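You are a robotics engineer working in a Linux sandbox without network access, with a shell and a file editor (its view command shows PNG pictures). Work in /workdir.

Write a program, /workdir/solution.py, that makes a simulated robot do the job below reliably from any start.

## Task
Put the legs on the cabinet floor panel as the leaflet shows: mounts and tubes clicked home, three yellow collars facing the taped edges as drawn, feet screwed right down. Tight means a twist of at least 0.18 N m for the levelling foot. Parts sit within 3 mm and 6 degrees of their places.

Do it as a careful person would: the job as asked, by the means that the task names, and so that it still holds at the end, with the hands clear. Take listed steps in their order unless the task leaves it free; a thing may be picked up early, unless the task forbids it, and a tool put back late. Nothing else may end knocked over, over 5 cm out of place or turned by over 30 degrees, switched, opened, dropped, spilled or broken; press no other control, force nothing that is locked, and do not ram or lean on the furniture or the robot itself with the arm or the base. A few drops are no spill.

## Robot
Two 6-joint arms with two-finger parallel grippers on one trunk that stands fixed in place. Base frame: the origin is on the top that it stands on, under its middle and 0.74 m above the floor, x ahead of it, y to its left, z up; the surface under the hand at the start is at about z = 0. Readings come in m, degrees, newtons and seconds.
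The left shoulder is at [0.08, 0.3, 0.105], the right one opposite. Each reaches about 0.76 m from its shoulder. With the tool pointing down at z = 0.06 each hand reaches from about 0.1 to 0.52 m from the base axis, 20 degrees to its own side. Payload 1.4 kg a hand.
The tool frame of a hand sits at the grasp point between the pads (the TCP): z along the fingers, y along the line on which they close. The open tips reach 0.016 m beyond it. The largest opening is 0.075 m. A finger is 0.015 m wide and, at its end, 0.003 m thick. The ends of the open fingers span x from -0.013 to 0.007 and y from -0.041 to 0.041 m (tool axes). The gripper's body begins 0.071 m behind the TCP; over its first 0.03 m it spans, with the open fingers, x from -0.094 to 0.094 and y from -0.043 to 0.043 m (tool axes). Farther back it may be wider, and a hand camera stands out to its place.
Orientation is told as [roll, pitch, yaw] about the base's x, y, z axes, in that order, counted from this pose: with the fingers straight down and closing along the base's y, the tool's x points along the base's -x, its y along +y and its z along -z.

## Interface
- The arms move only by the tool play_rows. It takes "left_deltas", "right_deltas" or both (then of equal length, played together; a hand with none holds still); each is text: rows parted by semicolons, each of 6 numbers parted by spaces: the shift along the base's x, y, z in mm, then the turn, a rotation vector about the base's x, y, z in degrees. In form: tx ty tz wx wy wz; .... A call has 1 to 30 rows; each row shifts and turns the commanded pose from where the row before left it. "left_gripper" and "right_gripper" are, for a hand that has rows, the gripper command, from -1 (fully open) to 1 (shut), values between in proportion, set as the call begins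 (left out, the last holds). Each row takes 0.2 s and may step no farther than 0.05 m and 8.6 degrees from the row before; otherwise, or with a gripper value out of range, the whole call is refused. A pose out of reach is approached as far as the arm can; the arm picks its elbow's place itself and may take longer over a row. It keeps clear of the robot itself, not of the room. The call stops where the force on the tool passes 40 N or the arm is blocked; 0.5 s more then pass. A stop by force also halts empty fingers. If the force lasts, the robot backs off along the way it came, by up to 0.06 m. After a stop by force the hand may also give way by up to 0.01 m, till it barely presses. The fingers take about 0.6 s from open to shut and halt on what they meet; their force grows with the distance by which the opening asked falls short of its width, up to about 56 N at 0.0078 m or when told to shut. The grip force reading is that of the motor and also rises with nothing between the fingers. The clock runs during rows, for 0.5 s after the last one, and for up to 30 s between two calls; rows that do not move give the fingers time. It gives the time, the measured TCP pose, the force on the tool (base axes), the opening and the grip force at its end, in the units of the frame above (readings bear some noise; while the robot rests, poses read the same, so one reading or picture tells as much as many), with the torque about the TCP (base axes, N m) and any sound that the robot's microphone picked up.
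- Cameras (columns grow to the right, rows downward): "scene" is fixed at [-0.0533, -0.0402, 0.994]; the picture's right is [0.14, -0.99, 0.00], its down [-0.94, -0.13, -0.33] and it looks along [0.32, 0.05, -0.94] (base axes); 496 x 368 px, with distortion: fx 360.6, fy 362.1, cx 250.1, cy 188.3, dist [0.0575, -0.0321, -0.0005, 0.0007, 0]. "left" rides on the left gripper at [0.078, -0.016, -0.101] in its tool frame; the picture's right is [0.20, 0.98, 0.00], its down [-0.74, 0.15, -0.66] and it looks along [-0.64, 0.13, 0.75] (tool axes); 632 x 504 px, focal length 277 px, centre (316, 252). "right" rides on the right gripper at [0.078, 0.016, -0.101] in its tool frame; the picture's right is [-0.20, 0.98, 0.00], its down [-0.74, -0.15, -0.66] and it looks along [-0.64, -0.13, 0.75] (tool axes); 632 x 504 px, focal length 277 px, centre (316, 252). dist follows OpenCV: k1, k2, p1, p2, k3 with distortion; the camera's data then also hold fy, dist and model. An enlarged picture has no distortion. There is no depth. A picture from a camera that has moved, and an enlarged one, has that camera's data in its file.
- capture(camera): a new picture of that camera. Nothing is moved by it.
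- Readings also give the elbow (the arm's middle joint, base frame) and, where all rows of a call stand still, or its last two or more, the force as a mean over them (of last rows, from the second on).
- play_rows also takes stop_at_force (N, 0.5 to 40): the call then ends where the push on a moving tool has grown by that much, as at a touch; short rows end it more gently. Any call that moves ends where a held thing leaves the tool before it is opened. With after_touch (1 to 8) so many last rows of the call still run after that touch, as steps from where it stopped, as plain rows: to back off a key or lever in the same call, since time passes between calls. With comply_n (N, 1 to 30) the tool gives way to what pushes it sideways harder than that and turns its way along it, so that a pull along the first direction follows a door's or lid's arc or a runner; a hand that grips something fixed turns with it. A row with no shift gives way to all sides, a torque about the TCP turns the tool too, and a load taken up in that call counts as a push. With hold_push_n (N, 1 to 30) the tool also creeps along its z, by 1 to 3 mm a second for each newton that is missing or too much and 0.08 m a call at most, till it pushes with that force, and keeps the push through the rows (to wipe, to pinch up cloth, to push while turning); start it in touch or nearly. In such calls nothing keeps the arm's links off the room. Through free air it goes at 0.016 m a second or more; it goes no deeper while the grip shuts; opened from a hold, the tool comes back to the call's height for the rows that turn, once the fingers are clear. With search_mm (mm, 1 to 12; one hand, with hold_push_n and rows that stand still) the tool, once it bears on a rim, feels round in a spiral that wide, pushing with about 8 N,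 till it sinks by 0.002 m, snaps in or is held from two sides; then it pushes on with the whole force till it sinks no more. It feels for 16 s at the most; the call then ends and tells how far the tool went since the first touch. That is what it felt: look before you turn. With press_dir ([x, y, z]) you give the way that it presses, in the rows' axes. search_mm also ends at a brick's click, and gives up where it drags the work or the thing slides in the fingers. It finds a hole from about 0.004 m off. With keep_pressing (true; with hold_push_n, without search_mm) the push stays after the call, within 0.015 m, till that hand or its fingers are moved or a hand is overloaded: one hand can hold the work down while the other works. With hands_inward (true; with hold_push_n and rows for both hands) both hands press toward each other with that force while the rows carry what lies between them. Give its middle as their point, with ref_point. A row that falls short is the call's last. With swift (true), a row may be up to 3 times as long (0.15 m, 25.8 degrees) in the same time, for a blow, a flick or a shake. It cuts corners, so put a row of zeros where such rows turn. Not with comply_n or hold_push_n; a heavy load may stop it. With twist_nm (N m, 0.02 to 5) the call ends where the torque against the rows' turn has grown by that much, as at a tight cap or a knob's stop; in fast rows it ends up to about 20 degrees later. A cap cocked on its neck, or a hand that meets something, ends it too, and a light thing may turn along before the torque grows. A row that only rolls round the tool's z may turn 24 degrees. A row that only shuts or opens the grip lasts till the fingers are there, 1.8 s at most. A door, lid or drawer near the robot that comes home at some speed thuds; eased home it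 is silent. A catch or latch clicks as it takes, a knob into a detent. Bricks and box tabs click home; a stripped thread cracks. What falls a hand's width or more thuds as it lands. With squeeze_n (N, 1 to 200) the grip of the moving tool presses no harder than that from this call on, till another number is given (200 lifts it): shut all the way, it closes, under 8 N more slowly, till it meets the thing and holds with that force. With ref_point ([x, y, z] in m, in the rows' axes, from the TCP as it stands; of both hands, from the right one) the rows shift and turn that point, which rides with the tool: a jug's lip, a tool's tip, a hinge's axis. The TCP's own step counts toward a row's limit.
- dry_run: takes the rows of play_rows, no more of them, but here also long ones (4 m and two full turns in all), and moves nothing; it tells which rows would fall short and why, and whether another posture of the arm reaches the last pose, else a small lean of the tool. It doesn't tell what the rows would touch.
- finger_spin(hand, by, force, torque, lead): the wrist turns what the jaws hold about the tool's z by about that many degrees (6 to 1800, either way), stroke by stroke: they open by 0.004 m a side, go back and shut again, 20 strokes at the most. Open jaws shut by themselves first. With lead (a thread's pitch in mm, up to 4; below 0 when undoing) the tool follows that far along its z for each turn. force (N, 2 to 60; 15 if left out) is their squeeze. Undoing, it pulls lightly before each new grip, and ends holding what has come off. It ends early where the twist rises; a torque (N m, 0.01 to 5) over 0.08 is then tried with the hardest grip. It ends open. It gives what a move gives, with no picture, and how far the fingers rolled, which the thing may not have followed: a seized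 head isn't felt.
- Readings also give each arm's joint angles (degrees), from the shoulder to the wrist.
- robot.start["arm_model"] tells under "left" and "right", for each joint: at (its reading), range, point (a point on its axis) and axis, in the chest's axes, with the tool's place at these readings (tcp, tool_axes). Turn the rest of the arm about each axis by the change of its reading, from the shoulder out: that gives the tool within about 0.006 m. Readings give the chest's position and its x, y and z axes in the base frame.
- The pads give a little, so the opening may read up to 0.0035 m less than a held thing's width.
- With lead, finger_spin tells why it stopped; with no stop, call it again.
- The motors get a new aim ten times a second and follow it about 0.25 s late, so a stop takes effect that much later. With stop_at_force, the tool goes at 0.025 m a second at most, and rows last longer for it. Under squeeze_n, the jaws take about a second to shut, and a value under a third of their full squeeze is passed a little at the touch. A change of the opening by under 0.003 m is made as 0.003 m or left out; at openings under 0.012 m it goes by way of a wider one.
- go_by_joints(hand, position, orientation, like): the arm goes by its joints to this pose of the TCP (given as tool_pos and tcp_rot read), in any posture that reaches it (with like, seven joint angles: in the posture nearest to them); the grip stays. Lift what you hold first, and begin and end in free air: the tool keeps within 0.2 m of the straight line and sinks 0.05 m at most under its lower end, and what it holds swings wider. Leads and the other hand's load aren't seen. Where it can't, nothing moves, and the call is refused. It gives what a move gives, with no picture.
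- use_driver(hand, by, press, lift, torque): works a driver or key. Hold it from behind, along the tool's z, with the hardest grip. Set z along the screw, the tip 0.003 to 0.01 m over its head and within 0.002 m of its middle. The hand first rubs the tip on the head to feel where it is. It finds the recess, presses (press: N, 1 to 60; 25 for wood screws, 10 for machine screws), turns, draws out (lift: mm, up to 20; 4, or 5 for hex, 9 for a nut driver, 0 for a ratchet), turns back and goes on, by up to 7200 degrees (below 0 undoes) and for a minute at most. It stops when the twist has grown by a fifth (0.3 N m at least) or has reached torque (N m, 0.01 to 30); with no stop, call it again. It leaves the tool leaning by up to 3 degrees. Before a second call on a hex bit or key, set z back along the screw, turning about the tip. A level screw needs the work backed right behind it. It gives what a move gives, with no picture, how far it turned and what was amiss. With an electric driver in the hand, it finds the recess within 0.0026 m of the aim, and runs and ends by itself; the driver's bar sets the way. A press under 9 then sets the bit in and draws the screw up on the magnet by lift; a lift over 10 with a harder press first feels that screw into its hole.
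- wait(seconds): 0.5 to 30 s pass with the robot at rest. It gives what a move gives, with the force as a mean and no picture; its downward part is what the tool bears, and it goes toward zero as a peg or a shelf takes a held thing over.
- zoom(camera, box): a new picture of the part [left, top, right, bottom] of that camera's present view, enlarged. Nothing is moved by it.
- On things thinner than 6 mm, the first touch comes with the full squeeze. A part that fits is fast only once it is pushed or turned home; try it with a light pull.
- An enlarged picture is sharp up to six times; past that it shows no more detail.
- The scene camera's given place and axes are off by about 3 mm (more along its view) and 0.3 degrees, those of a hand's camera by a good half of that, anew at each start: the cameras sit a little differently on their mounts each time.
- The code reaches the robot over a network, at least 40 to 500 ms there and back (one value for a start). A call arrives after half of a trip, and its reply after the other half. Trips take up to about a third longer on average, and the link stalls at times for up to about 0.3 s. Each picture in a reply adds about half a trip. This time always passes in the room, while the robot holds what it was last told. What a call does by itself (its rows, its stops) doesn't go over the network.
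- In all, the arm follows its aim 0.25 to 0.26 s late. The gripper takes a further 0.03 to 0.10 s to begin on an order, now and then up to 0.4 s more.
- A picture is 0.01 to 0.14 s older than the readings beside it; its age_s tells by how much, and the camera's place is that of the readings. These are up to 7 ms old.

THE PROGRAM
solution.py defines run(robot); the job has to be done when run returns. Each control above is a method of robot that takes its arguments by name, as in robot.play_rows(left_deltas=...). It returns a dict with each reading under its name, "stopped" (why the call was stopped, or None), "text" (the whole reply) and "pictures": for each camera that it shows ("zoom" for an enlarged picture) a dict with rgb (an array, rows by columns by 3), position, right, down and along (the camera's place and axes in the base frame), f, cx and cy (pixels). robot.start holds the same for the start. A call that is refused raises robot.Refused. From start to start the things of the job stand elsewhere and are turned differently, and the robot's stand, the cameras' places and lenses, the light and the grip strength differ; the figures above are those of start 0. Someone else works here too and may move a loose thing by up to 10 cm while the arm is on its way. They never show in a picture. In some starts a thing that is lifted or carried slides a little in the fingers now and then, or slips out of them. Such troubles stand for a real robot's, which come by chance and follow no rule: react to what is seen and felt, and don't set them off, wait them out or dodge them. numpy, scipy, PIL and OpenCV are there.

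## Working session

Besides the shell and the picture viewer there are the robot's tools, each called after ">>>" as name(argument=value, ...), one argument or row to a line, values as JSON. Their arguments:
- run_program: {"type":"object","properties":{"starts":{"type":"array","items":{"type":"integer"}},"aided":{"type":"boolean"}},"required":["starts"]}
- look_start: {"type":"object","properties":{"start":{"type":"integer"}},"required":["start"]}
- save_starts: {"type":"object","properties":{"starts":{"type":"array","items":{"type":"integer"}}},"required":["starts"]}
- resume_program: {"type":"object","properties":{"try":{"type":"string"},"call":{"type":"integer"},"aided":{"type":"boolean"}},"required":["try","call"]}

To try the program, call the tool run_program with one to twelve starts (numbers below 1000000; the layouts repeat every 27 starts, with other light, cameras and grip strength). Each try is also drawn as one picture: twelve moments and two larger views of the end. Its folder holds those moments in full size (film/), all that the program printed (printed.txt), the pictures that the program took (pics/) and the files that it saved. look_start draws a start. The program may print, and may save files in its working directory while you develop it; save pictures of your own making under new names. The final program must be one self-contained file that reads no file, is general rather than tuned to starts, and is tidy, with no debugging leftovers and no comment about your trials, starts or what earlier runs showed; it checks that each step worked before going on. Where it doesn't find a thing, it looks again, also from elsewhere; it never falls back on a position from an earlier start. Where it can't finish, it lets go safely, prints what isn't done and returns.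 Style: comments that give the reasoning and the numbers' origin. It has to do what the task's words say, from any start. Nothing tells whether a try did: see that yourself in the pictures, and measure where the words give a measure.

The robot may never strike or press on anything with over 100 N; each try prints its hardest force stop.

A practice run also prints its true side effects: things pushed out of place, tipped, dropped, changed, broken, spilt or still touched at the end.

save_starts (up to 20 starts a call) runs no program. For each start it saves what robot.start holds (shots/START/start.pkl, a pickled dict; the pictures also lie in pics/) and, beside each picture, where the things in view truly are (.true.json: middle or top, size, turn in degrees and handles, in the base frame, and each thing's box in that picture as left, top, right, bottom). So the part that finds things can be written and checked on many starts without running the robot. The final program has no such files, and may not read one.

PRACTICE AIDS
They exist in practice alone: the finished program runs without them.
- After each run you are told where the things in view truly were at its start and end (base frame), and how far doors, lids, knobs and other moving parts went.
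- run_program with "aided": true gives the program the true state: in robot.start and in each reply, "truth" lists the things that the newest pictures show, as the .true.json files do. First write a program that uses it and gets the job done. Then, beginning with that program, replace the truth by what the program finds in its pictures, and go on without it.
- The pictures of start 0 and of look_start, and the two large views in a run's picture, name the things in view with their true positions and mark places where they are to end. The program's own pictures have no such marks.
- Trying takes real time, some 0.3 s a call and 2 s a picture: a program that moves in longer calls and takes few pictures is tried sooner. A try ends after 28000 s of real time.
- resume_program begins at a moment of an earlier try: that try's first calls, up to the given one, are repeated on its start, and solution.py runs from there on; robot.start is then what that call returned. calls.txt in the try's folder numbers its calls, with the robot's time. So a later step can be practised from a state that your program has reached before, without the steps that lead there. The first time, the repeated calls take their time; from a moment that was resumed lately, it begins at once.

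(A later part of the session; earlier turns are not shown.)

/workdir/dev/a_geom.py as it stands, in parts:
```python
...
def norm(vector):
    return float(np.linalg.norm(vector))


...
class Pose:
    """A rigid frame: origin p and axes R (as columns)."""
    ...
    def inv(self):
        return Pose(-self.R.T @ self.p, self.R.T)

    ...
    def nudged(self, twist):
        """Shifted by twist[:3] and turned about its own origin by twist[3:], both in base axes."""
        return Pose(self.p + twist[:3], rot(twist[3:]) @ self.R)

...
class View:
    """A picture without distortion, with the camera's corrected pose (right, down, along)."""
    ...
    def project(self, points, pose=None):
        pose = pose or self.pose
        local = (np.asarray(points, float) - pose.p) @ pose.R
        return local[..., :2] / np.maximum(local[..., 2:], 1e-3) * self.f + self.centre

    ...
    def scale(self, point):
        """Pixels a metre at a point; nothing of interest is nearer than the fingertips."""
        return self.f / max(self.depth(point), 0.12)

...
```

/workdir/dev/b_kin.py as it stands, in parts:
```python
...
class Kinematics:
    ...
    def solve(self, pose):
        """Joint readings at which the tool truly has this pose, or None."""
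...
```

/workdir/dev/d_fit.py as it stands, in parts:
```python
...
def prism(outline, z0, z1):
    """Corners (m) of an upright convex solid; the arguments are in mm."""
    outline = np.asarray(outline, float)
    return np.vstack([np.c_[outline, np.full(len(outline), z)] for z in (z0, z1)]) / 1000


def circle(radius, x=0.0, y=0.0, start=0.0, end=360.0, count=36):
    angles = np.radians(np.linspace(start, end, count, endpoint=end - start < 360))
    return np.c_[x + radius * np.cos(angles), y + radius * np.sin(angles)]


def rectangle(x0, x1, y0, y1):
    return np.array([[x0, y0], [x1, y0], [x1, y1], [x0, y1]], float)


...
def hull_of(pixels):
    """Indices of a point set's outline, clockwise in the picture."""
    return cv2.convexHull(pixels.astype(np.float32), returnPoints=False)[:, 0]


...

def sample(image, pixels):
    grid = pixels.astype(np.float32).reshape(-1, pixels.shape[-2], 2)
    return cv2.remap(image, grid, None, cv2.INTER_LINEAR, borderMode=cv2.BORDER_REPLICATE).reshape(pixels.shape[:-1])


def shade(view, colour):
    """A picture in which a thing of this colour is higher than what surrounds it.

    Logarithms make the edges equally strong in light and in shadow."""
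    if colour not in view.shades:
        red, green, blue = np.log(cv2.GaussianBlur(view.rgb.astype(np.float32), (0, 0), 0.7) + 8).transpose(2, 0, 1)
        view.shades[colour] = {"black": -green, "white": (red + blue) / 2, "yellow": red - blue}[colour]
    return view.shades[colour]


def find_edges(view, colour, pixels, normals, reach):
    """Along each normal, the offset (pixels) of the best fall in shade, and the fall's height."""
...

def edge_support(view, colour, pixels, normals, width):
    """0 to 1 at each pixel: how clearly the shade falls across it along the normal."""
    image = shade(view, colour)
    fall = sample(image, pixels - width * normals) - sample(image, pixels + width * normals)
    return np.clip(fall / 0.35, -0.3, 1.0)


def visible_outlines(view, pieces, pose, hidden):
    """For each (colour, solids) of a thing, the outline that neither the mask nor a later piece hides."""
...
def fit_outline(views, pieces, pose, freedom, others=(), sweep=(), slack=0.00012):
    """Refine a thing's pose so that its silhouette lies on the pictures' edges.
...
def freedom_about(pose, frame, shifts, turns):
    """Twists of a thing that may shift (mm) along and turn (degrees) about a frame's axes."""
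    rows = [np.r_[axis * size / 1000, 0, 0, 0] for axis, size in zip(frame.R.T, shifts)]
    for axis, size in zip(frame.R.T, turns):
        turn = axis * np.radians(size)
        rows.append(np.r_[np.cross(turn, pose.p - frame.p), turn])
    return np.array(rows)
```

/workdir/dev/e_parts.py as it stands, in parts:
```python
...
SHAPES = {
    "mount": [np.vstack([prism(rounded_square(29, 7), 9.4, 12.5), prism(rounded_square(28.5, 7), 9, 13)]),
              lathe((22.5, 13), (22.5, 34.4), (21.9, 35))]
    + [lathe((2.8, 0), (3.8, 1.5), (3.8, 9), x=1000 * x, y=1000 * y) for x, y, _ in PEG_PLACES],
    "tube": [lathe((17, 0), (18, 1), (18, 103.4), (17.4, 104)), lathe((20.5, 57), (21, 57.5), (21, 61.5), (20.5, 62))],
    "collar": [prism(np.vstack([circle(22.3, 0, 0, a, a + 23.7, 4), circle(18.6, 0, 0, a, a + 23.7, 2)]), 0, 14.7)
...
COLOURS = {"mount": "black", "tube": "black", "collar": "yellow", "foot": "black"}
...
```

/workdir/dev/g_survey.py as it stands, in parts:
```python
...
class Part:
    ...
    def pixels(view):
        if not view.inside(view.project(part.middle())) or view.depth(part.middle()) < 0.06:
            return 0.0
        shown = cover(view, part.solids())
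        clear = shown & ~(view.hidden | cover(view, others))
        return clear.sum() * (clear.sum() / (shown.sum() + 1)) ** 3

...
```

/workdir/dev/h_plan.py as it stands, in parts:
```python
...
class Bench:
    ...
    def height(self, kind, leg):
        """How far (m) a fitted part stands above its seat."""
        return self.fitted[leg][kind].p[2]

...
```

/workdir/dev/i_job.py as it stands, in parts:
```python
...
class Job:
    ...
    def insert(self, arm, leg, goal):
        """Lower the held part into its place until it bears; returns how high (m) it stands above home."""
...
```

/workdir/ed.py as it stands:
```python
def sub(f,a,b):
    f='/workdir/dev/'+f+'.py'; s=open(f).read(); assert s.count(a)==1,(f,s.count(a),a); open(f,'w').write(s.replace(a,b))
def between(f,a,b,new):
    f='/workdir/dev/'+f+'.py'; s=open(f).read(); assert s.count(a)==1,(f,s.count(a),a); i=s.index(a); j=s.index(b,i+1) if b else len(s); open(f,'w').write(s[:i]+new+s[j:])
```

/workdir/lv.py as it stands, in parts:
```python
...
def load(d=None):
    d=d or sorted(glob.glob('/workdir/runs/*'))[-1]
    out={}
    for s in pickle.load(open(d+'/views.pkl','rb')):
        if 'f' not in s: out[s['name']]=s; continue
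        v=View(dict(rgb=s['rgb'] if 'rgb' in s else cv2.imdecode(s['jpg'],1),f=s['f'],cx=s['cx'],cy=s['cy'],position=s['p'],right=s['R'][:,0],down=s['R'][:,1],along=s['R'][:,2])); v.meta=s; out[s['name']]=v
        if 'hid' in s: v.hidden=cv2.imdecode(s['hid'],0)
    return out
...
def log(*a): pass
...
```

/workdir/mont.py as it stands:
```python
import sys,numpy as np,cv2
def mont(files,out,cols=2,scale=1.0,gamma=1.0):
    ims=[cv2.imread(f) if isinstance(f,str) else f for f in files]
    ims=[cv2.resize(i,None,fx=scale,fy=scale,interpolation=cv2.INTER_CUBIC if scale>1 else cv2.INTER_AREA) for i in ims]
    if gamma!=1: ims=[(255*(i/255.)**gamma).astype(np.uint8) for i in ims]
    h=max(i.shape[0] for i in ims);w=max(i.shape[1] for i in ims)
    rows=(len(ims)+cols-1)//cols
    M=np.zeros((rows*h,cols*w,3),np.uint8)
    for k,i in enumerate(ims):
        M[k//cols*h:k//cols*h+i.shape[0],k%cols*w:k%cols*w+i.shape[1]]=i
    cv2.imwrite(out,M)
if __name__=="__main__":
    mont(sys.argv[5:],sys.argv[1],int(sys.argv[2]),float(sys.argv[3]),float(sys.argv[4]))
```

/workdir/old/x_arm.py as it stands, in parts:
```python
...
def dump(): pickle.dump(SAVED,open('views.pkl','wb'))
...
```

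View /workdir/v/a.png

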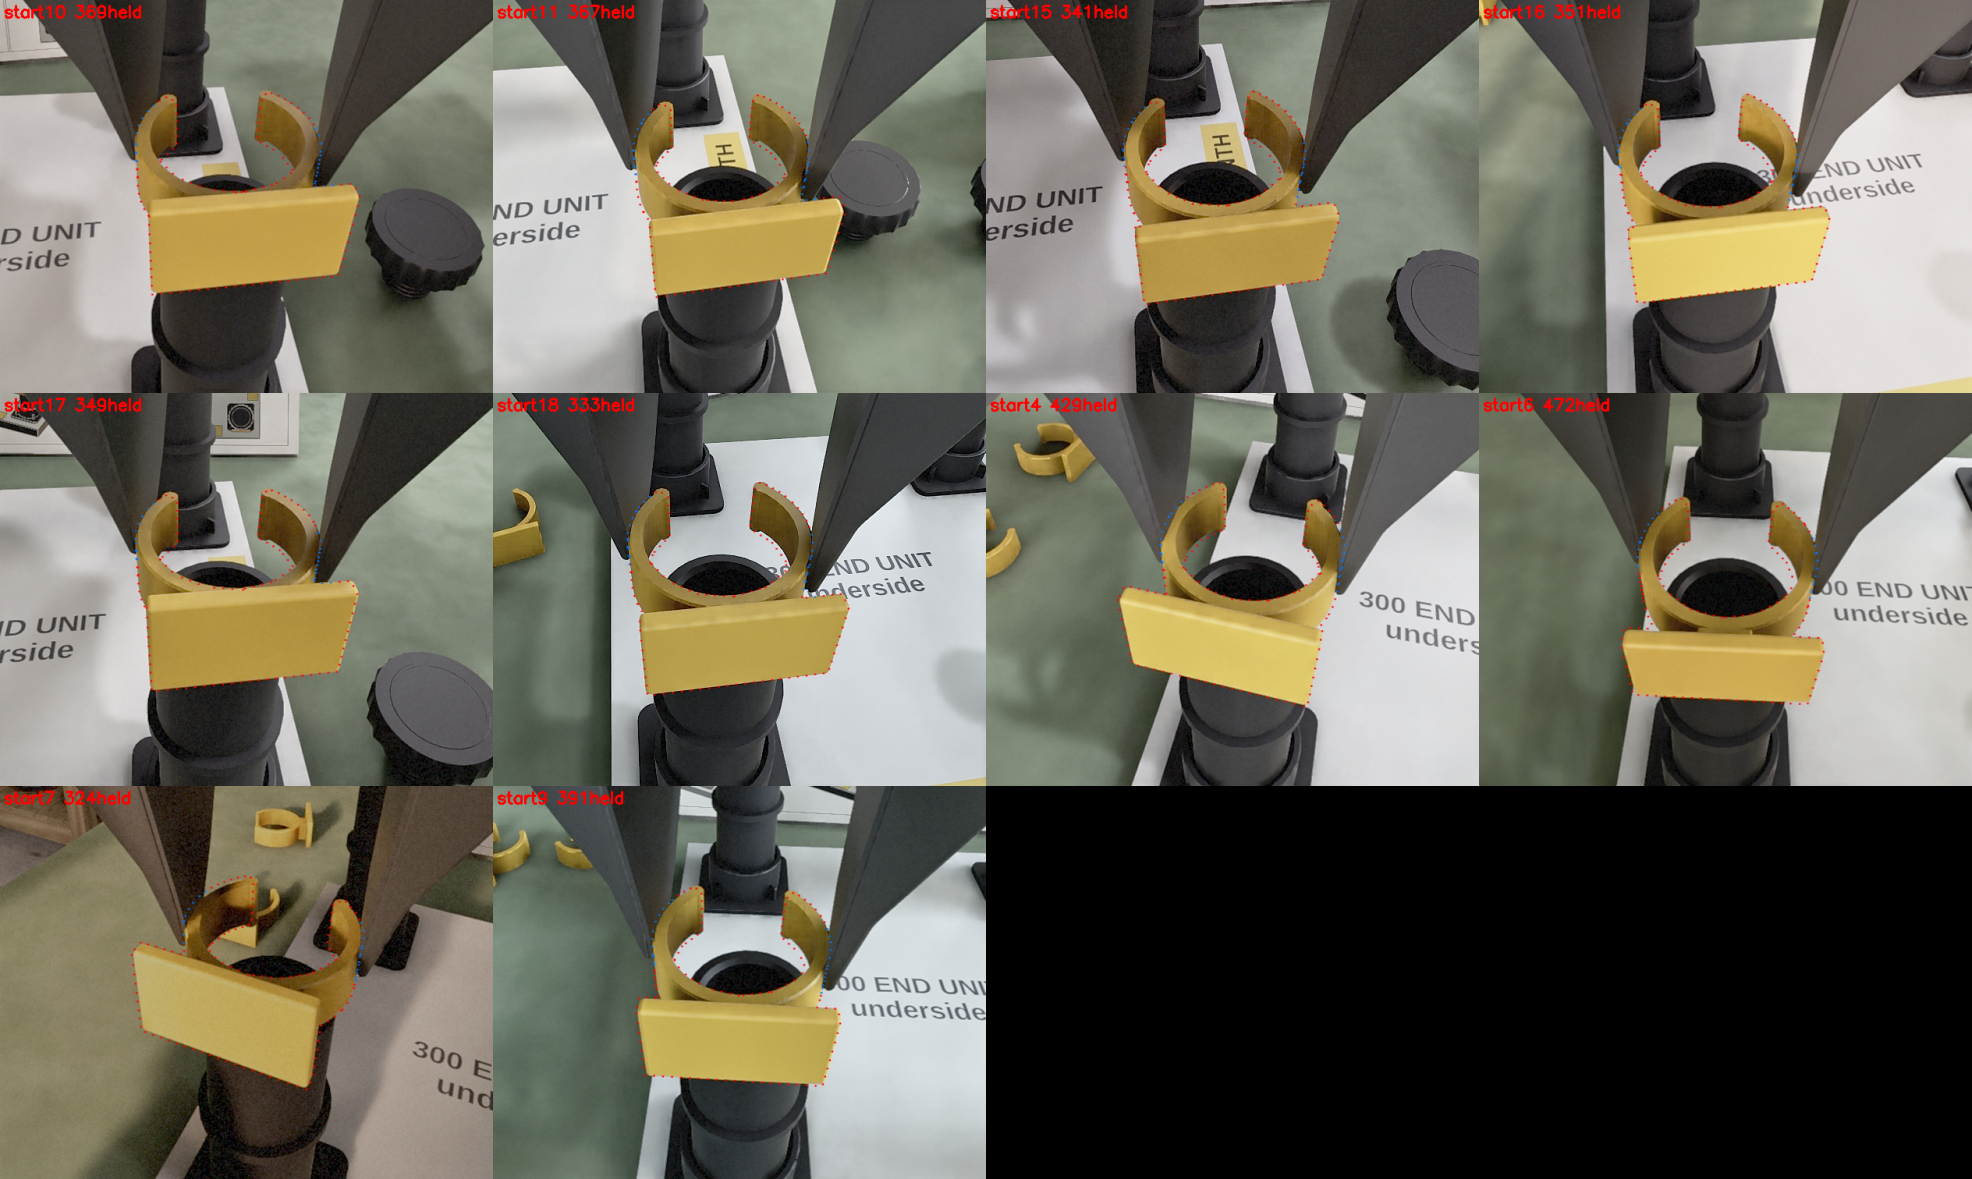

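```bash
cd /workdir && python3 - <<'EOF'
import json,glob
f=sorted(glob.glob('shots/*/pics/*scene*.true.json'))[0]
T=json.load(open(f))
T=T if isinstance(T,list) else T.get('things',T)
for t in T:
    if 'collar' in t['name']: print(t)
EOF
python3 - <<'EOF'
import sys; sys.path.insert(0,'/workdir')
from lv import *
D=pickle.load(open('/tmp/held.pkl','rb'))
ims=[]
for d,n,kind,pic,hid,p,R in D:
    if (d,n) in (('start18','333held'),('start9','574held')):
        im=cv2.resize((255*(pic['rgb'][::-1,::-1,::-1]/255.)**.6).astype(np.uint8)[80:420,140:500],None,fx=2.6,fy=2.6,interpolation=cv2.INTER_CUBIC); ims.append(im)
cv2.imwrite('/workdir/v/a.png',np.hstack(ims))
print(collections.Counter((k,n[-4:]) for d,n,k,*_ in D))
EOF
```

```text
{'name': 'plinth collar', 'centre': [0.395, 0.244, 0.012], 'size': [0.042, 0.048, 0.024], 'yaw': -62.0, 'tilt': 0, 'foot_top_z': [0.0, 0.024], 'box': [172, 137, 189, 156]}
{'name': 'plinth collar', 'centre': [0.449, 0.342, 0.012], 'size': [0.042, 0.048, 0.024], 'yaw': -95.0, 'tilt': 0, 'foot_top_z': [0.0, 0.024], 'box': [147, 117, 161, 136]}
{'name': 'plinth collar', 'centre': [0.487, 0.123, 0.012], 'size': [0.042, 0.048, 0.024], 'yaw': -31.0, 'tilt': 0, 'foot_top_z': [0.0, 0.024], 'box': [216, 116, 235, 135]}
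Counter({('mount', 'held'): 53, ('mount', 'oose'): 51, ('tube', 'oose'): 48, ('collar', 'oose'): 47, ('tube', 'held'): 46, ('foot', 'held'): 44, ('foot', 'oose'): 43, ('collar', 'held'): 42})
```

View /workdir/v/a.png

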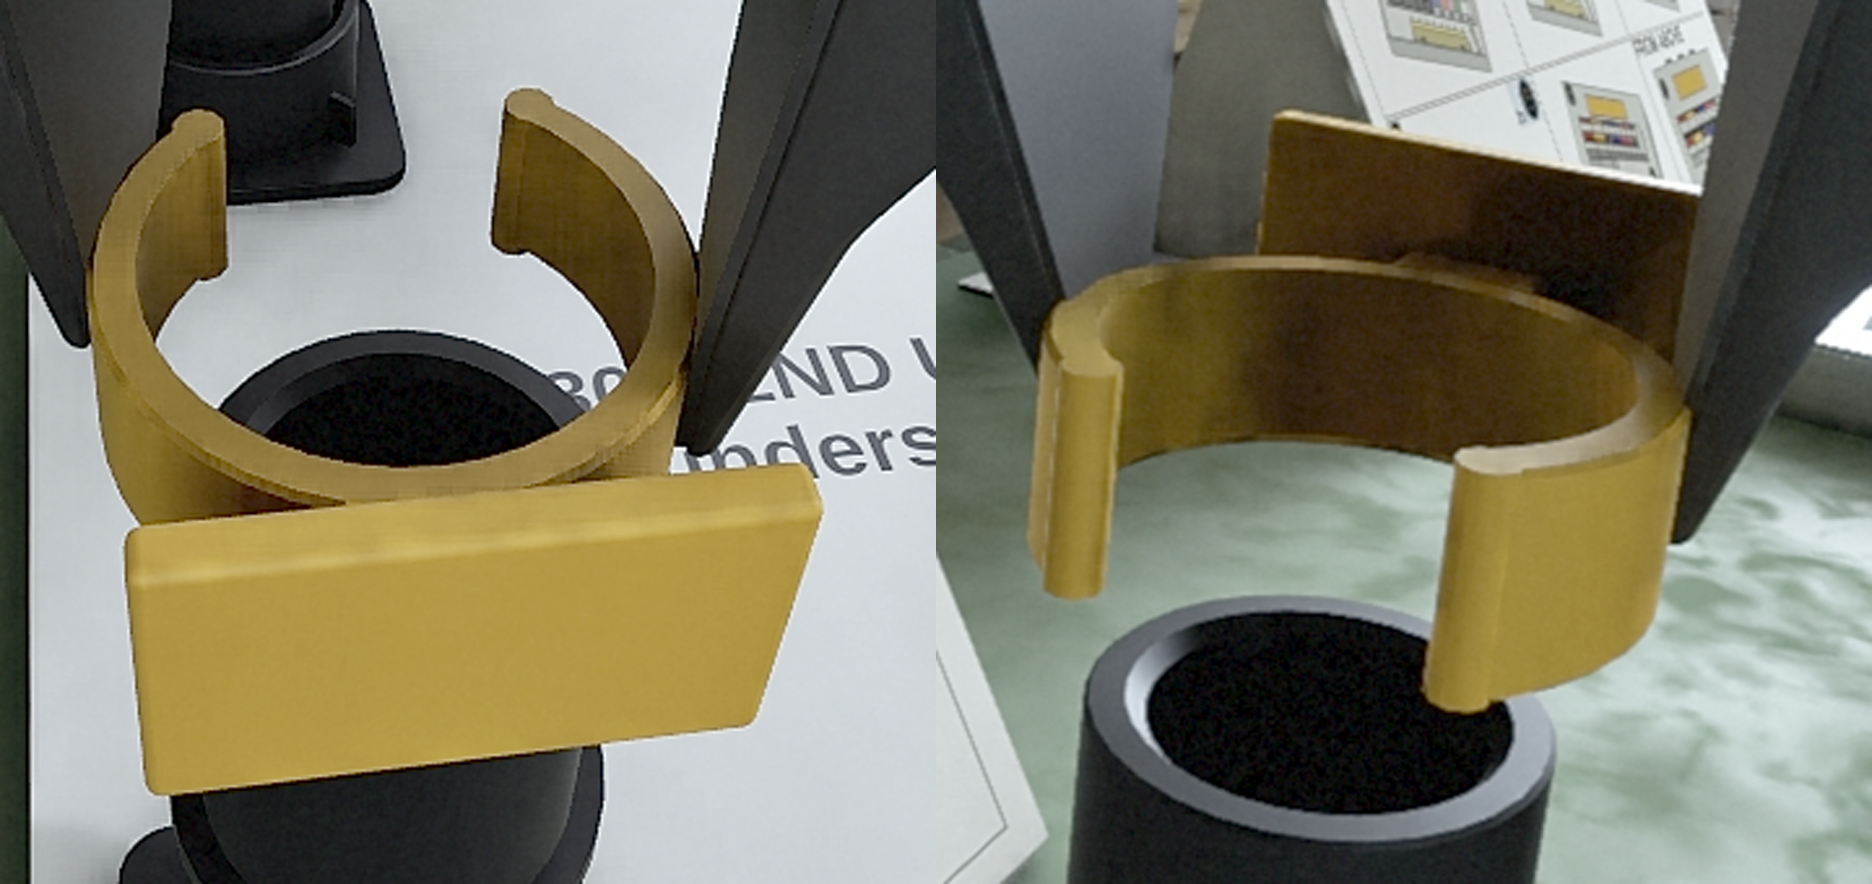

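```bash
cd /workdir && cat > t36.py <<'EOF'
from lv import *
import time
D=[]
for d,n,kind,pic,hid,p,R in pickle.load(open('/tmp/held.pkl','rb')):
    if kind=='collar':
        v=View(pic); v.hidden=hid; D.append([d,n,v,Pose(p,R)])
P=dict(Ro=22.2,Ri=18.8,ch=1.2,chh=2.,H=15.,c2=.5,rb=2.2,Rb=20.4,ab=43.,x0=-31.1,x1=-27.5,w=20.,c3=.5,z0=0.)
def model(Ro,Ri,ch,chh,H,c2,rb,Rb,ab,x0,x1,w,c3,z0,N=12):
    s=(360-2*ab)/N
    ring=[np.vstack([np.c_[circle(r,0,0,a,a+s,k),np.full(k,z)] for r,z,k in ((Ro,z0,4),(Ro,H-c2,4),(Ro-c2,H,4),(Ri,H,2),(Ri,z0+chh,2),(Ri+ch,z0,2))])/1000 for a in ab+s*np.arange(N)]
    beads=[prism(circle(rb,Rb*np.cos(np.radians(ab)),sg*Rb*np.sin(np.radians(ab)),count=12),z0,H) for sg in (1,-1)]
    plate=np.vstack([prism(rectangle(x0,x1,-w+c3,w-c3),c3,24-c3),prism(rectangle(x0+c3,x1-c3,-w,w),c3,24-c3),prism(rectangle(x0+c3,x1-c3,-w+c3,w-c3),0,24)])
    return ring+beads+[plate,prism(rectangle(x1,-21.3,-4,4),0,H)]
def refit(S,keep=False):
    out=[]
    for e in D:
        d,n,v,pose=e
        fr=freedom_about(pose,pose,(1.5,1.5,1.5),(2,2,2) if 'held' in n else (.3,.3,2))
        q,sh,_=fit_outline([v],[('yellow',S)],pose,fr,(),(),.00012)
        if keep: e[3]=q
        out.append(sh)
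    return np.array(out)
def residuals(S):
    """edge offsets (mm) with their derivative wrt pose"""
    out=[]
    for d,n,v,pose in D:
        o=visible_outlines(v,[('yellow',S)],pose,v.hidden)
        if not o: out.append(None); continue
        _,_,pts,nor=o[0]; px=v.project(pose(pts)); sc=v.scale(pose.p)
        off,h=find_edges(v,'yellow',px,nor,max(2,round(.0012*sc)))
        out.append((px+off[:,None]*nor,nor,h,sc,pts))
    return out
def signed(S,v,pose,px,nor):
    # distance of the found edge points from the model's silhouette, along their normals
    best=np.full(len(px),-1e9)
    dist=np.full(len(px),1e9)
    for s in S:
        q=v.project(pose(s)); q=q[hull_of(q)]; sides=np.roll(q,-1,0)-q; n=sides[:,::-1]*[1,-1]; n/=np.linalg.norm(n,axis=1)[:,None]+1e-9
        dist=np.minimum(dist,(px@n.T-(q*n).sum(1)).max(1))
    return dist
if __name__=='__main__':
    print('old',refit(SHAPES['collar']).mean())
    keys=[k for k in P if k not in('w',)]
    for it in range(6):
        S=model(**P); sh=refit(S,True); print(it,round(sh.mean(),3),np.sort(sh)[:6],{k:round(x,2) for k,x in P.items()},flush=True)
        Sd=[model(**{**P,k:P[k]+.05}) for k in keys]
        A=np.eye(len(keys))*3.; b=np.zeros(len(keys))
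        for (d,n,v,pose),r in zip(D,residuals(S)):
            if r is None: continue
            px,nor,h,sc,pts=r; k=1000/sc
            r0=signed(S,v,pose,px,nor)*k
            J=np.array([(signed(s,v,pose,px,nor)*k-r0)/.05 for s in Sd]).T
            fr=freedom_about(pose,pose,(2,2,2),(2,2,2) if 'held' in n else (.3,.3,2))
            K=np.array([(signed(S,v,pose.nudged(.02*t),px,nor)*k-r0)/.02 for t in fr]).T
            w=(h>.15)/(1+(r0/.35)**2)**2/.25**2*.3
            KK=np.linalg.inv(K.T*w@K+np.eye(6)); JK=J.T*w@K
            A+=J.T*w@J-JK@KK@JK.T; b+=J.T*w@r0-JK@KK@(K.T*w@r0)
        for k,x in zip(keys,np.linalg.solve(A,-b)): P[k]=float(P[k]+1.3*x)
    print(dict(zip(keys,np.sqrt(np.diag(np.linalg.inv(A))).round(2))))
EOF
time python3 t36.py
```

```text
old 0.7324880582562993
0 0.721 [0.14 0.53 0.56 0.59 0.59 0.59] {'Ro': 22.2, 'Ri': 18.8, 'ch': 1.2, 'chh': 2.0, 'H': 15.0, 'c2': 0.5, 'rb': 2.2, 'Rb': 20.4, 'ab': 43.0, 'x0': -31.1, 'x1': -27.5, 'w': 20.0, 'c3': 0.5, 'z0': 0.0}
1 0.76 [0.14 0.49 0.58 0.58 0.59 0.6 ] {'Ro': 22.18, 'Ri': 18.67, 'ch': 1.22, 'chh': 1.99, 'H': 15.01, 'c2': 0.61, 'rb': 2.16, 'Rb': 20.3, 'ab': 42.56, 'x0': -31.18, 'x1': -27.27, 'w': 20.0, 'c3': 0.6, 'z0': 0.18}
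2 0.774 [0.15 0.49 0.56 0.6  0.6  0.61] {'Ro': 22.17, 'Ri': 18.56, 'ch': 1.22, 'chh': 1.98, 'H': 15.04, 'c2': 0.7, 'rb': 2.14, 'Rb': 20.24, 'ab': 42.14, 'x0': -31.25, 'x1': -27.1, 'w': 20.0, 'c3': 0.69, 'z0': 0.34}
3 0.782 [0.14 0.5  0.56 0.59 0.6  0.6 ] {'Ro': 22.15, 'Ri': 18.46, 'ch': 1.27, 'chh': 2.04, 'H': 15.03, 'c2': 0.7, 'rb': 2.11, 'Rb': 20.22, 'ab': 41.7, 'x0': -31.27, 'x1': -27.0, 'w': 20.0, 'c3': 0.73, 'z0': 0.44}
4 0.79 [0.14 0.55 0.58 0.59 0.6  0.6 ] {'Ro': 22.13, 'Ri': 18.36, 'ch': 1.34, 'chh': 2.12, 'H': 15.03, 'c2': 0.66, 'rb': 2.09, 'Rb': 20.21, 'ab': 41.37, 'x0': -31.25, 'x1': -26.91, 'w': 20.0, 'c3': 0.74, 'z0': 0.52}
5 0.794 [0.14 0.54 0.57 0.59 0.59 0.6 ] {'Ro': 22.11, 'Ri': 18.25, 'ch': 1.44, 'chh': 2.27, 'H': 15.02, 'c2': 0.59, 'rb': 2.08, 'Rb': 20.23, 'ab': 41.06, 'x0': -31.21, 'x1': -26.82, 'w': 20.0, 'c3': 0.76, 'z0': 0.57}
{'Ro': np.float64(0.02), 'Ri': np.float64(0.04), 'ch': np.float64(0.08), 'chh': np.float64(0.14), 'H': np.float64(0.06), 'c2': np.float64(0.07), 'rb': np.float64(0.03), 'Rb': np.float64(0.05), 'ab': np.float64(0.13), 'x0': np.float64(0.06), 'x1': np.float64(0.07), 'c3': np.float64(0.05), 'z0': np.float64(0.07)}
real	0m13.163s
user	0m13.044s
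sys	0m0.268s
```

```bash
cd /workdir && sed -i 's/z0,N=12/z0,N=20/; s/for it in range(6)/for it in range(30)/; s/A=np.eye(len(keys))\*3\./A=np.eye(len(keys))*1./; s/(r0\/.35)/(r0\/(.8 if it<15 else .4))/' t36.py && cat >> t36.py <<'EOF'
    pickle.dump((P,[e[3].p for e in D],[e[3].R for e in D]),open('/tmp/cfit.pkl','wb'))
    ims=[]
    for (d,n,v,pose),s in zip(D,sh):
        if (d,n) in (('start18','333held'),('start9','574held'),('start6','472held'),('start4','429held')) or len(ims)<0:
            big=View(dict(rgb=cv2.resize(v.rgb,None,fx=2.5,fy=2.5,interpolation=cv2.INTER_CUBIC),f=v.f*2.5,cx=(v.centre[0]+.5)*2.5-.5,cy=(v.centre[1]+.5)*2.5-.5,position=v.pose.p,right=v.pose.R[:,0],down=v.pose.R[:,1],along=v.pose.R[:,2]))
            big.meta=dict(name=f'{d} {n} {s:.2f}',fits=[(S,pose.p,pose.R)]); ims.append(bgr(big,flip=True,name=False)[220:1060,330:1280])
    mont(ims,'v/a.png',2,1.0)
EOF
time python3 t36.py | awk 'NR%4==0 || NR>30' | cut -c1-260
```

```text
2 0.782 [0.16 0.53 0.56 0.58 0.58 0.6 ] {'Ro': 22.13, 'Ri': 18.16, 'ch': 1.29, 'chh': 2.24, 'H': 15.1, 'c2': 0.58, 'rb': 2.13, 'Rb': 20.24, 'ab': 41.31, 'x0': -31.18, 'x1': -26.74, 'w': 20.0, 'c3': 0.81, 'z0': 0.7}
6 0.79 [0.15 0.58 0.61 0.63 0.64 0.64] {'Ro': 22.02, 'Ri': 17.71, 'ch': 1.59, 'chh': 2.71, 'H': 15.04, 'c2': 0.35, 'rb': 2.17, 'Rb': 20.25, 'ab': 40.86, 'x0': -30.96, 'x1': -26.19, 'w': 20.0, 'c3': 1.03, 'z0': 1.07}
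10 0.793 [0.14 0.6  0.63 0.64 0.65 0.65] {'Ro': 21.99, 'Ri': 17.64, 'ch': 1.64, 'chh': 2.57, 'H': 15.06, 'c2': 0.3, 'rb': 2.21, 'Rb': 20.22, 'ab': 41.0, 'x0': -30.88, 'x1': -26.07, 'w': 20.0, 'c3': 1.07, 'z0': 1.18}
14 0.793 [0.14 0.63 0.63 0.65 0.66 0.66] {'Ro': 21.99, 'Ri': 17.67, 'ch': 1.74, 'chh': 2.27, 'H': 15.11, 'c2': 0.29, 'rb': 2.21, 'Rb': 20.23, 'ab': 40.96, 'x0': -30.85, 'x1': -26.06, 'w': 20.0, 'c3': 1.07, 'z0': 1.22}
18 0.79 [0.15 0.62 0.63 0.66 0.66 0.67] {'Ro': 21.93, 'Ri': 17.67, 'ch': 1.93, 'chh': 2.26, 'H': 15.26, 'c2': 0.33, 'rb': 2.14, 'Rb': 20.18, 'ab': 40.76, 'x0': -30.74, 'x1': -25.99, 'w': 20.0, 'c3': 1.03, 'z0': 1.25}
22 0.79 [0.15 0.63 0.63 0.64 0.66 0.67] {'Ro': 21.88, 'Ri': 17.7, 'ch': 2.03, 'chh': 2.18, 'H': 15.37, 'c2': 0.38, 'rb': 2.09, 'Rb': 20.13, 'ab': 40.7, 'x0': -30.66, 'x1': -25.92, 'w': 20.0, 'c3': 1.04, 'z0': 1.28}
26 0.79 [0.15 0.63 0.64 0.65 0.66 0.67] {'Ro': 21.87, 'Ri': 17.72, 'ch': 2.07, 'chh': 2.13, 'H': 15.42, 'c2': 0.43, 'rb': 2.06, 'Rb': 20.1, 'ab': 40.68, 'x0': -30.65, 'x1': -25.91, 'w': 20.0, 'c3': 1.04, 'z0': 1.28}
29 0.79 [0.15 0.63 0.63 0.64 0.66 0.67] {'Ro': 21.85, 'Ri': 17.73, 'ch': 2.07, 'chh': 2.11, 'H': 15.46, 'c2': 0.45, 'rb': 2.04, 'Rb': 20.08, 'ab': 40.66, 'x0': -30.62, 'x1': -25.88, 'w': 20.0, 'c3': 1.05, 'z0': 1.3}
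{'Ro': np.float64(0.02), 'Ri': np.float64(0.03), 'ch': np.float64(0.1), 'chh': np.float64(0.09), 'H': np.float64(0.06), 'c2': np.float64(0.06), 'rb': np.float64(0.03), 'Rb': np.float64(0.04), 'ab': np.float64(0.12), 'x0': np.float64(0.05), 'x1': np.float64(0.0
real	1m25.309s
user	1m25.120s
sys	0m0.330s
```

View /workdir/v/a.png

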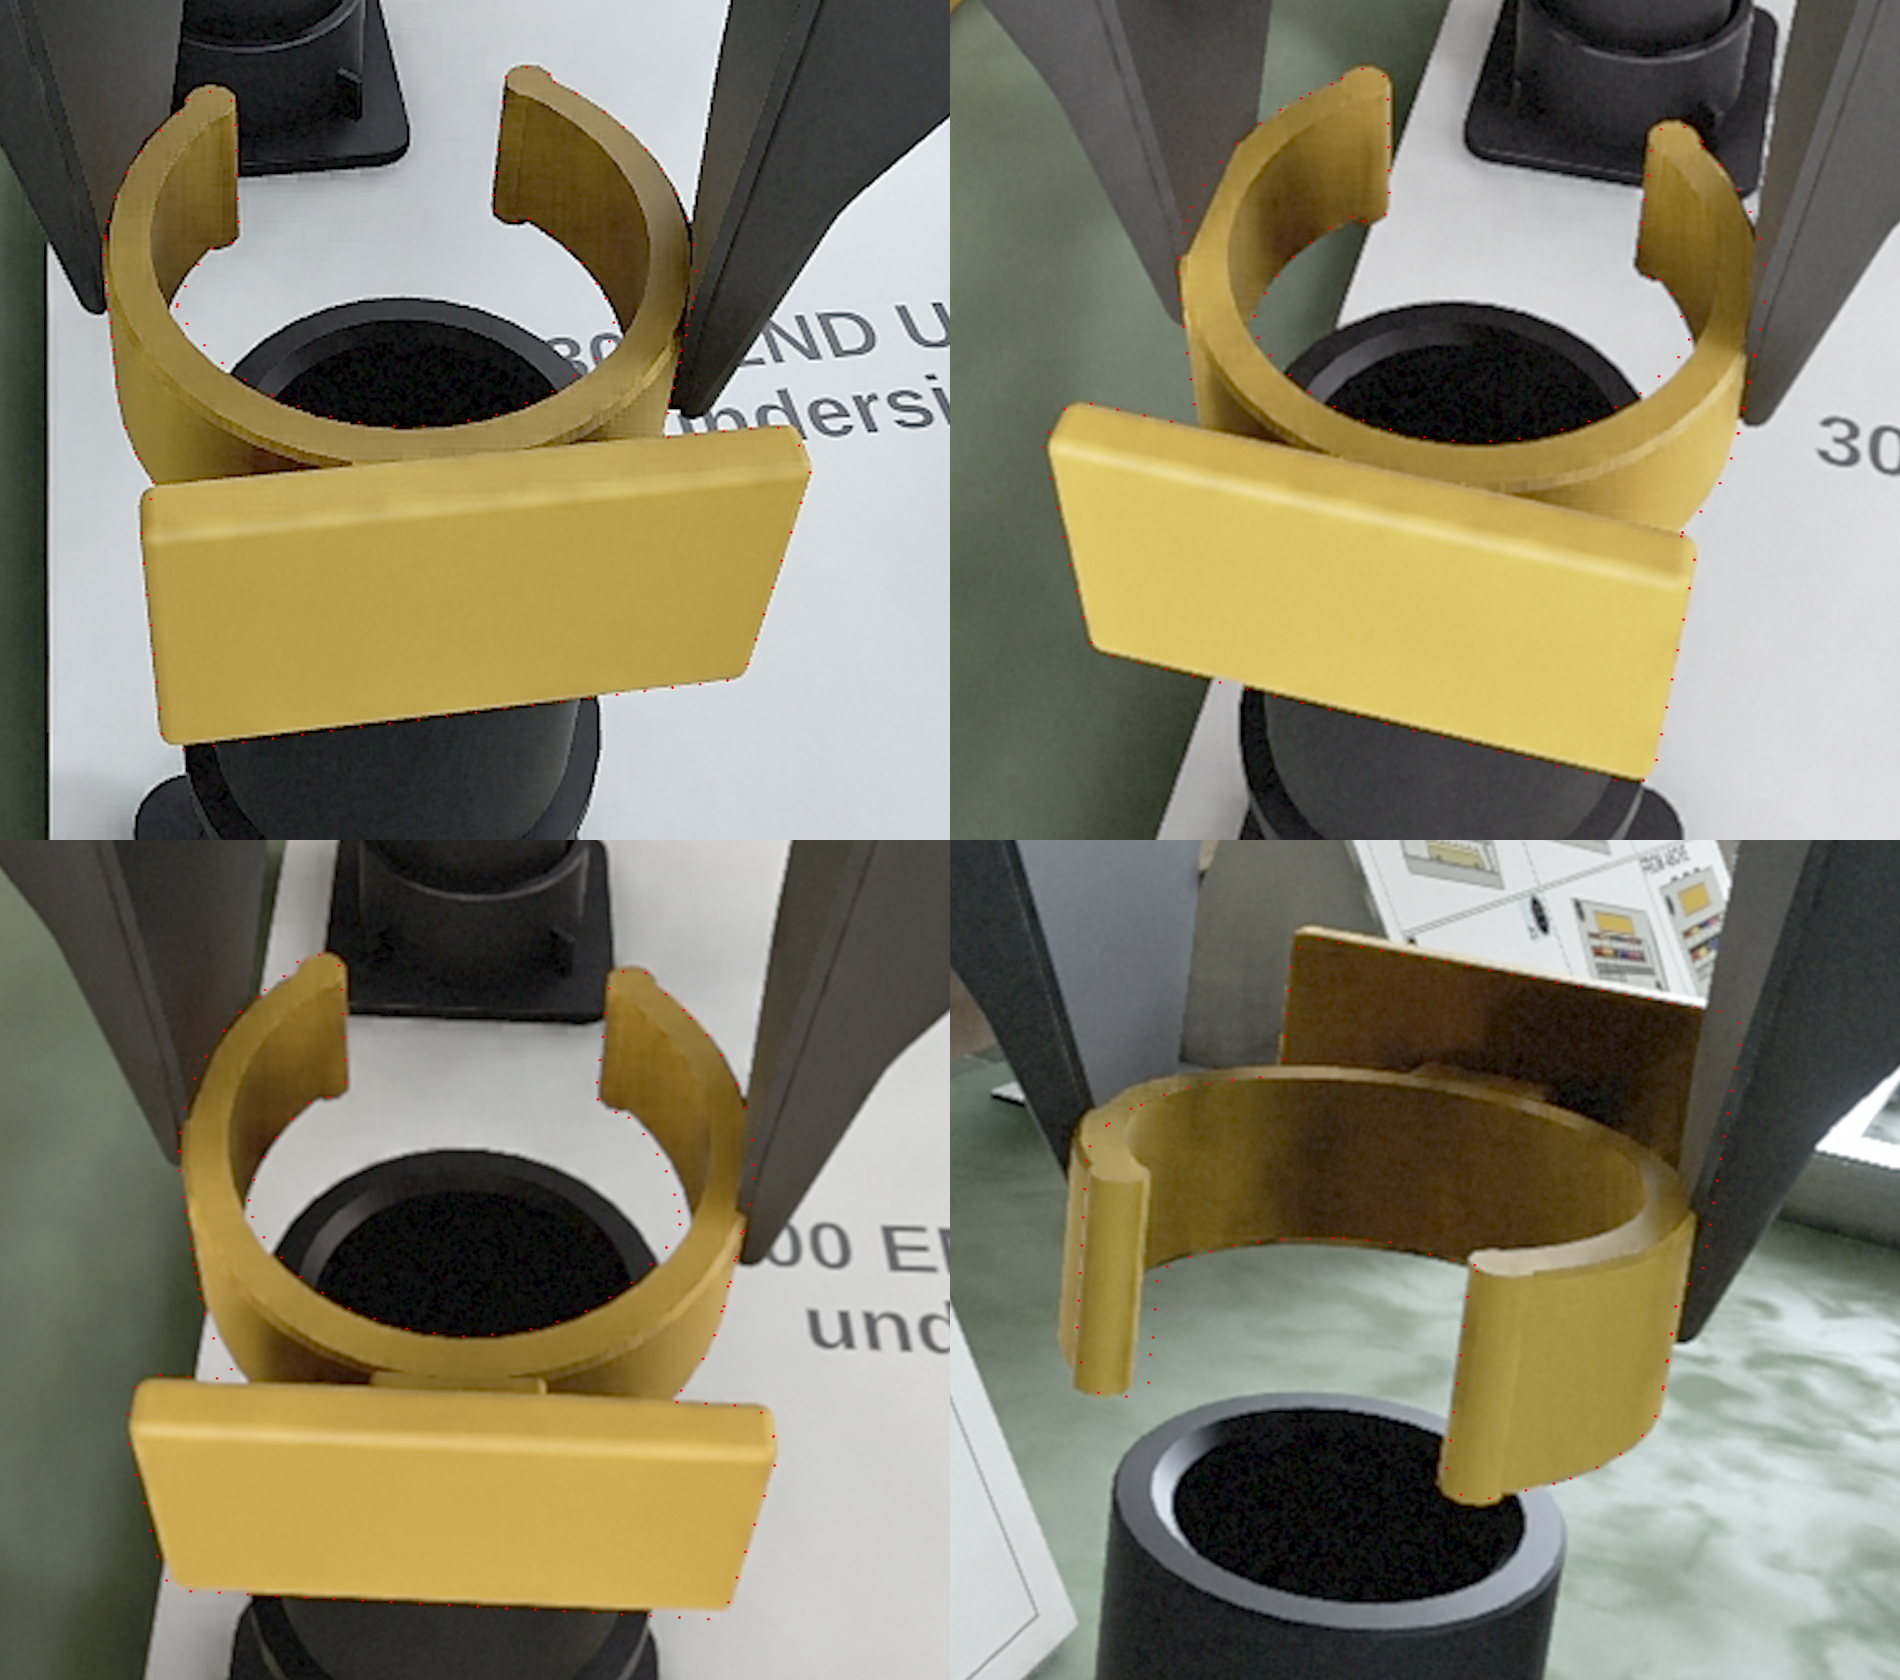

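```bash
cd /workdir && cat > t37.py <<'EOF'
import lv
from lv import *
from t36 import D
V=[e for e in D if (e[0],e[1])in(('start6','472held'),)][0]
v=V[2]; im=v.rgb[::-1,::-1].astype(int)
for y,x0,x1 in ((240,238,258),(245,395,425),(350,225,245),(350,425,445)):
    print(y); print(im[y,x0:x1].T); print((10*shade(v,'yellow')[::-1,::-1][y,x0:x1]).round())
cv2.imwrite('v/a.png',cv2.resize(np.hstack([np.clip(shade(v,'yellow')[::-1,::-1][80:420,140:500]*128+40,0,255),im[80:420,140:500,1]]).astype(np.uint8),None,fx=2.5,fy=2.5,interpolation=cv2.INTER_NEAREST))
EOF
python3 t37.py
```

```text
240
[[151 153 154 153 154 154 155 157 160 145 101  43   2   2   5   5   6   6   7   6]
 [150 151 152 152 153 153 154 157 159 143  99  41   2   2   5   4   5   5   6   6]
 [143 144 146 146 147 146 147 150 152 137  95  39   0   1   4   4   4   4   5   5]]
[1. 1. 1. 0. 0. 0. 0. 0. 0. 1. 1. 1. 1. 1. 1. 1. 1. 1. 1. 1.]
245
[[166 165 165 166 165 166 166 167 167 173 172 143 114 116 122 122 122 121 119 119 119 119 120 121 120 118 116 119 127 146]
 [166 165 166 167 167 167 167 168 168 171 165 126  87  82  86  85  84  84  83  83  82  82  83  84  84  83  81  82  89 109]
 [164 163 164 165 165 164 165 165 165 167 156 105  50  29  25  22  21  21  20  21  21  20  21  21  21  20  18  20  26  43]]
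[ 0.  0.  0.  0.  0.  0.  0.  0.  0.  0.  1.  3.  7. 11. 13. 15. 15. 15. 15. 15. 15. 15. 15. 15. 15. 15. 15. 15. 13. 11.]
350
[[171 171 170 171 170 171 171 170 170 171 170 170 171 170 170 170 169 171 172 171]
 [123 123 121 122 122 122 122 121 122 122 121 121 121 122 121 121 121 122 123 122]
 [ 33  33  32  33  32  33  32  32  32  32  31  32  32  32  32  32  31  33  34  33]]
[15. 15. 15. 15. 15. 15. 15. 15. 15. 15. 15. 15. 15. 15. 15. 15. 15. 15. 15. 15.]
350
[[168 169 169 170 169 170 172 171 171 170 167 159 159 175 174 169 170 169 168 169]
 [119 120 121 121 120 121 123 122 122 122 122 120 131 163 170 168 169 168 168 169]
 [ 31  31  32  32  31  31  32  32  32  33  38  53  89 143 162 164 164 164 163 164]]
[15. 15. 15. 15. 15. 15. 15. 15. 15. 14. 13.  9.  5.  2.  1.  0.  0.  0.  0.  0.]
```

View /workdir/v/a.png

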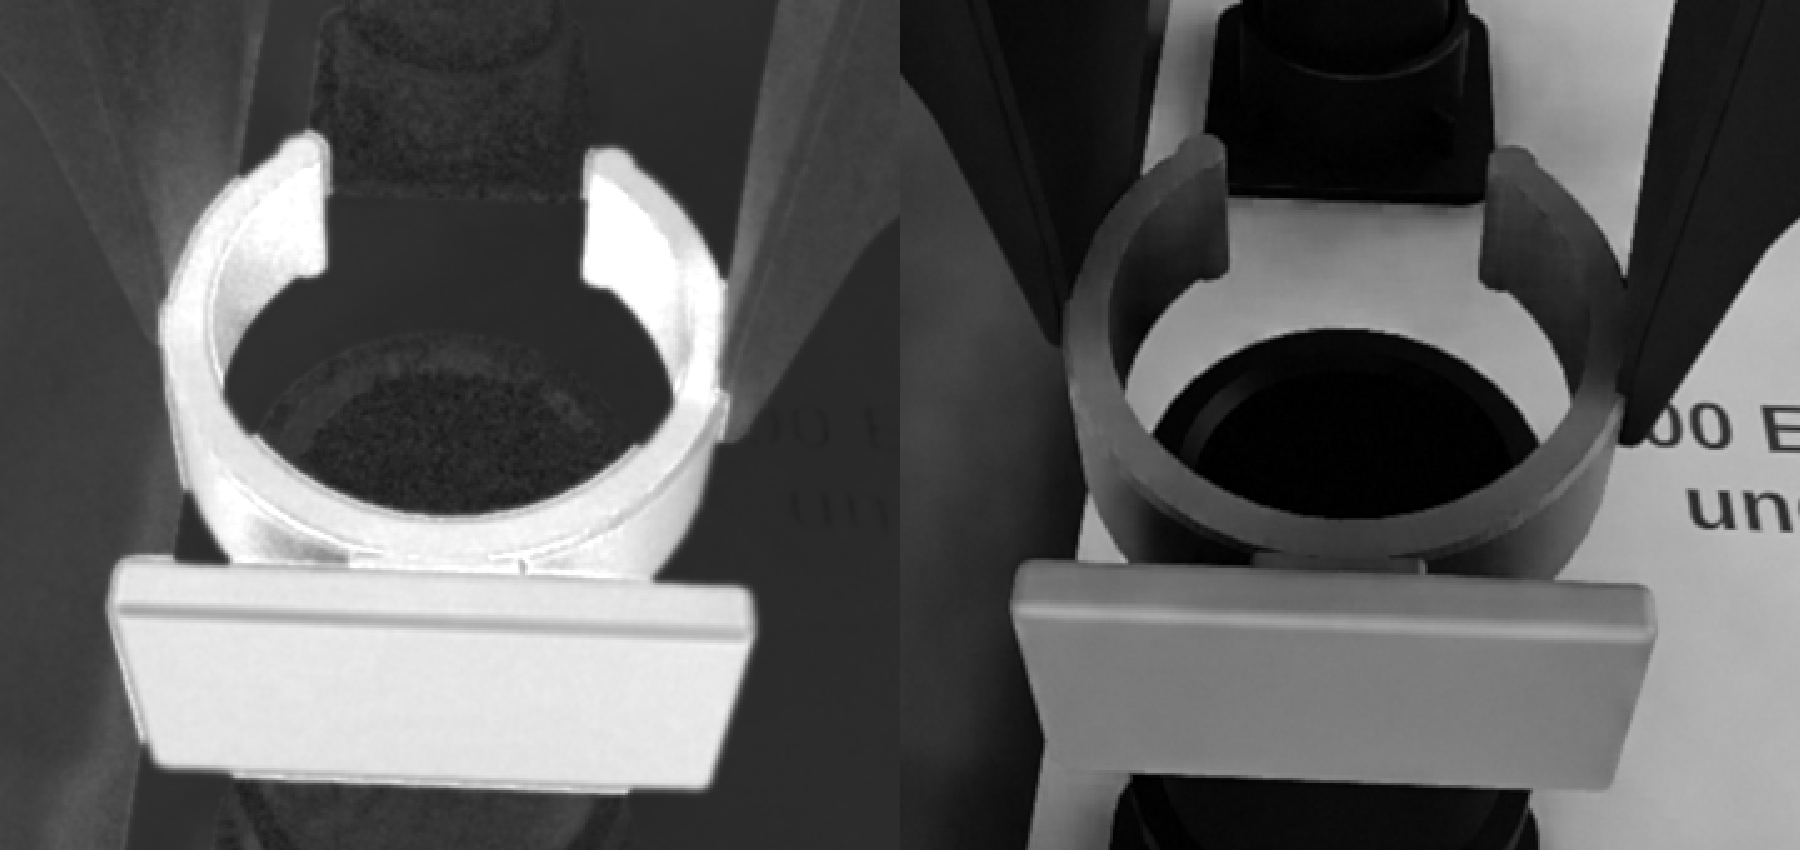

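```bash
cd /workdir && cat > /tmp/ed2.py <<'EOF'
import sys; sys.path.insert(0,'/workdir')
from ed import *
between('d_fit','def sample(','def shade(','''def sample(image, pixels):
    grid = pixels.astype(np.float32).reshape(-1, pixels.shape[-2], 2)
    values = cv2.remap(image, grid, None, cv2.INTER_LINEAR, borderMode=cv2.BORDER_REPLICATE)
    return values.reshape(pixels.shape[:-1] + image.shape[2:])


''')
between('d_fit','    if colour not in view.shades:','def edge_support(','''    if not view.shades:
        plain = cv2.GaussianBlur(view.rgb.astype(np.float32), (0, 0), 0.7)
        red, green, blue = np.log(plain + 8).transpose(2, 0, 1)
        view.shades = {"plain": plain, "black": -green, "white": (red + blue) / 2, "yellow": red - blue}
    return view.shades[colour]


def find_edges(view, colour, pixels, normals, reach):
    """Along each normal, the offset (pixels) of the best fall in shade, and the fall's height."""
    def along(image, offsets):
        return np.mean([sample(image, (pixels + side * normals[:, ::-1] * [1, -1])[:, None] + offsets[..., None] * normals[:, None])
                        for side in (-1.5, 0, 1.5)], axis=0)

    offsets = np.arange(-reach - 1.0, reach + 1.5, 0.5)
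    line = along(shade(view, colour), offsets)
    fall = line[:, :-4] - line[:, 4:]
    k = (fall * np.exp(-(offsets[2:-2] / (1.5 * reach)) ** 2)).argmax(1)
    # The place is taken from the plain colours: in logarithms it leans to the dark side, by up to 2 pixels.
    near = offsets[k + 2, None] + np.arange(-WINDOW, WINDOW + 0.1, 0.5)
    slope = (np.diff(along(shade(view, "plain"), near), axis=1) ** 2).sum(2) ** POWER + 1e-9
    return (slope * (near[:, 1:] - 0.25)).sum(1) / slope.sum(1), fall[np.arange(len(k)), k]


''')
EOF
cp dev/d_fit.py /tmp/d_fit_old.py; python3 /tmp/ed2.py; grep -n "sample(\|shade(" dev/*.py | grep -v "^dev/d_fit"; cat > t38.py <<'EOF'
import lv
from lv import *
import time
D=[]
for d,n,kind,pic,hid,p,R in pickle.load(open('/tmp/held.pkl','rb')):
    v=View(pic); v.hidden=hid; D.append([d,n,kind,v,Pose(p,R)])
def test(name):
    R=collections.defaultdict(list); t=time.time()
    for d,n,kind,v,pose in D:
        v.shades={}
        fr=freedom_about(pose,pose,(1.5,1.5,1.5),(2,2,2) if 'held' in n else (.3,.3,2))
        q,sh,_=lv.fit_outline([v],[(COLOURS[kind],SHAPES[kind])],pose,fr,(),(),.00012)
        R[kind,n[-4:]].append((sh,1000*(q.p-pose.p)@v.pose.R[:,2]))
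    print(name,' '.join(f'{k[0]}{k[1][0]} {np.mean(x,0)[0]:.3f} ({np.mean(x,0)[1]:+.1f})' for k,x in sorted(R.items())),round(time.time()-t),flush=True)
for lv.WINDOW,lv.POWER in ((2,1),(3,1),(3,1.5),(3,2),(4,1.5)): test((lv.WINDOW,lv.POWER))
exec(open('/tmp/d_fit_old.py').read(),vars(lv)); test('old')
EOF
python3 t38.py
```

```text
dev/c_holes.py:76:    yellow = [sample(shade(view, "yellow"), view.project(pose(TAPES))[None]).mean() for pose in turned]
(2, 1) collarh 0.814 (+0.2) collaro 0.848 (+1.3) footh 0.638 (+0.4) footo 0.769 (+0.1) mounth 0.951 (+0.0) mounto 0.932 (+0.2) tubeh 0.734 (+0.1) tubeo 0.927 (+0.2) 5
(3, 1) collarh 0.810 (+0.3) collaro 0.799 (+1.7) footh 0.642 (+0.4) footo 0.760 (+0.1) mounth 0.951 (-0.0) mounto 0.919 (+0.4) tubeh 0.755 (+0.0) tubeo 0.923 (+0.2) 3
(3, 1.5) collarh 0.806 (+0.3) collaro 0.783 (+1.7) footh 0.648 (+0.4) footo 0.757 (+0.1) mounth 0.950 (-0.0) mounto 0.911 (+0.3) tubeh 0.758 (-0.0) tubeo 0.919 (+0.1) 3
(3, 2) collarh 0.803 (+0.3) collaro 0.771 (+1.7) footh 0.647 (+0.4) footo 0.753 (+0.1) mounth 0.951 (-0.0) mounto 0.904 (+0.3) tubeh 0.760 (-0.1) tubeo 0.918 (+0.1) 3
(4, 1.5) collarh 0.799 (+0.3) collaro 0.753 (+1.8) footh 0.650 (+0.4) footo 0.741 (+0.1) mounth 0.950 (-0.0) mounto 0.885 (+0.4) tubeh 0.763 (-0.1) tubeo 0.905 (+0.1) 3
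old collarh 0.741 (+0.0) collaro 0.725 (-0.1) footh 0.634 (+0.4) footo 0.774 (-0.0) mounth 0.950 (-0.0) mounto 0.930 (-0.0) tubeh 0.733 (+0.0) tubeo 0.923 (+0.0) 3
```

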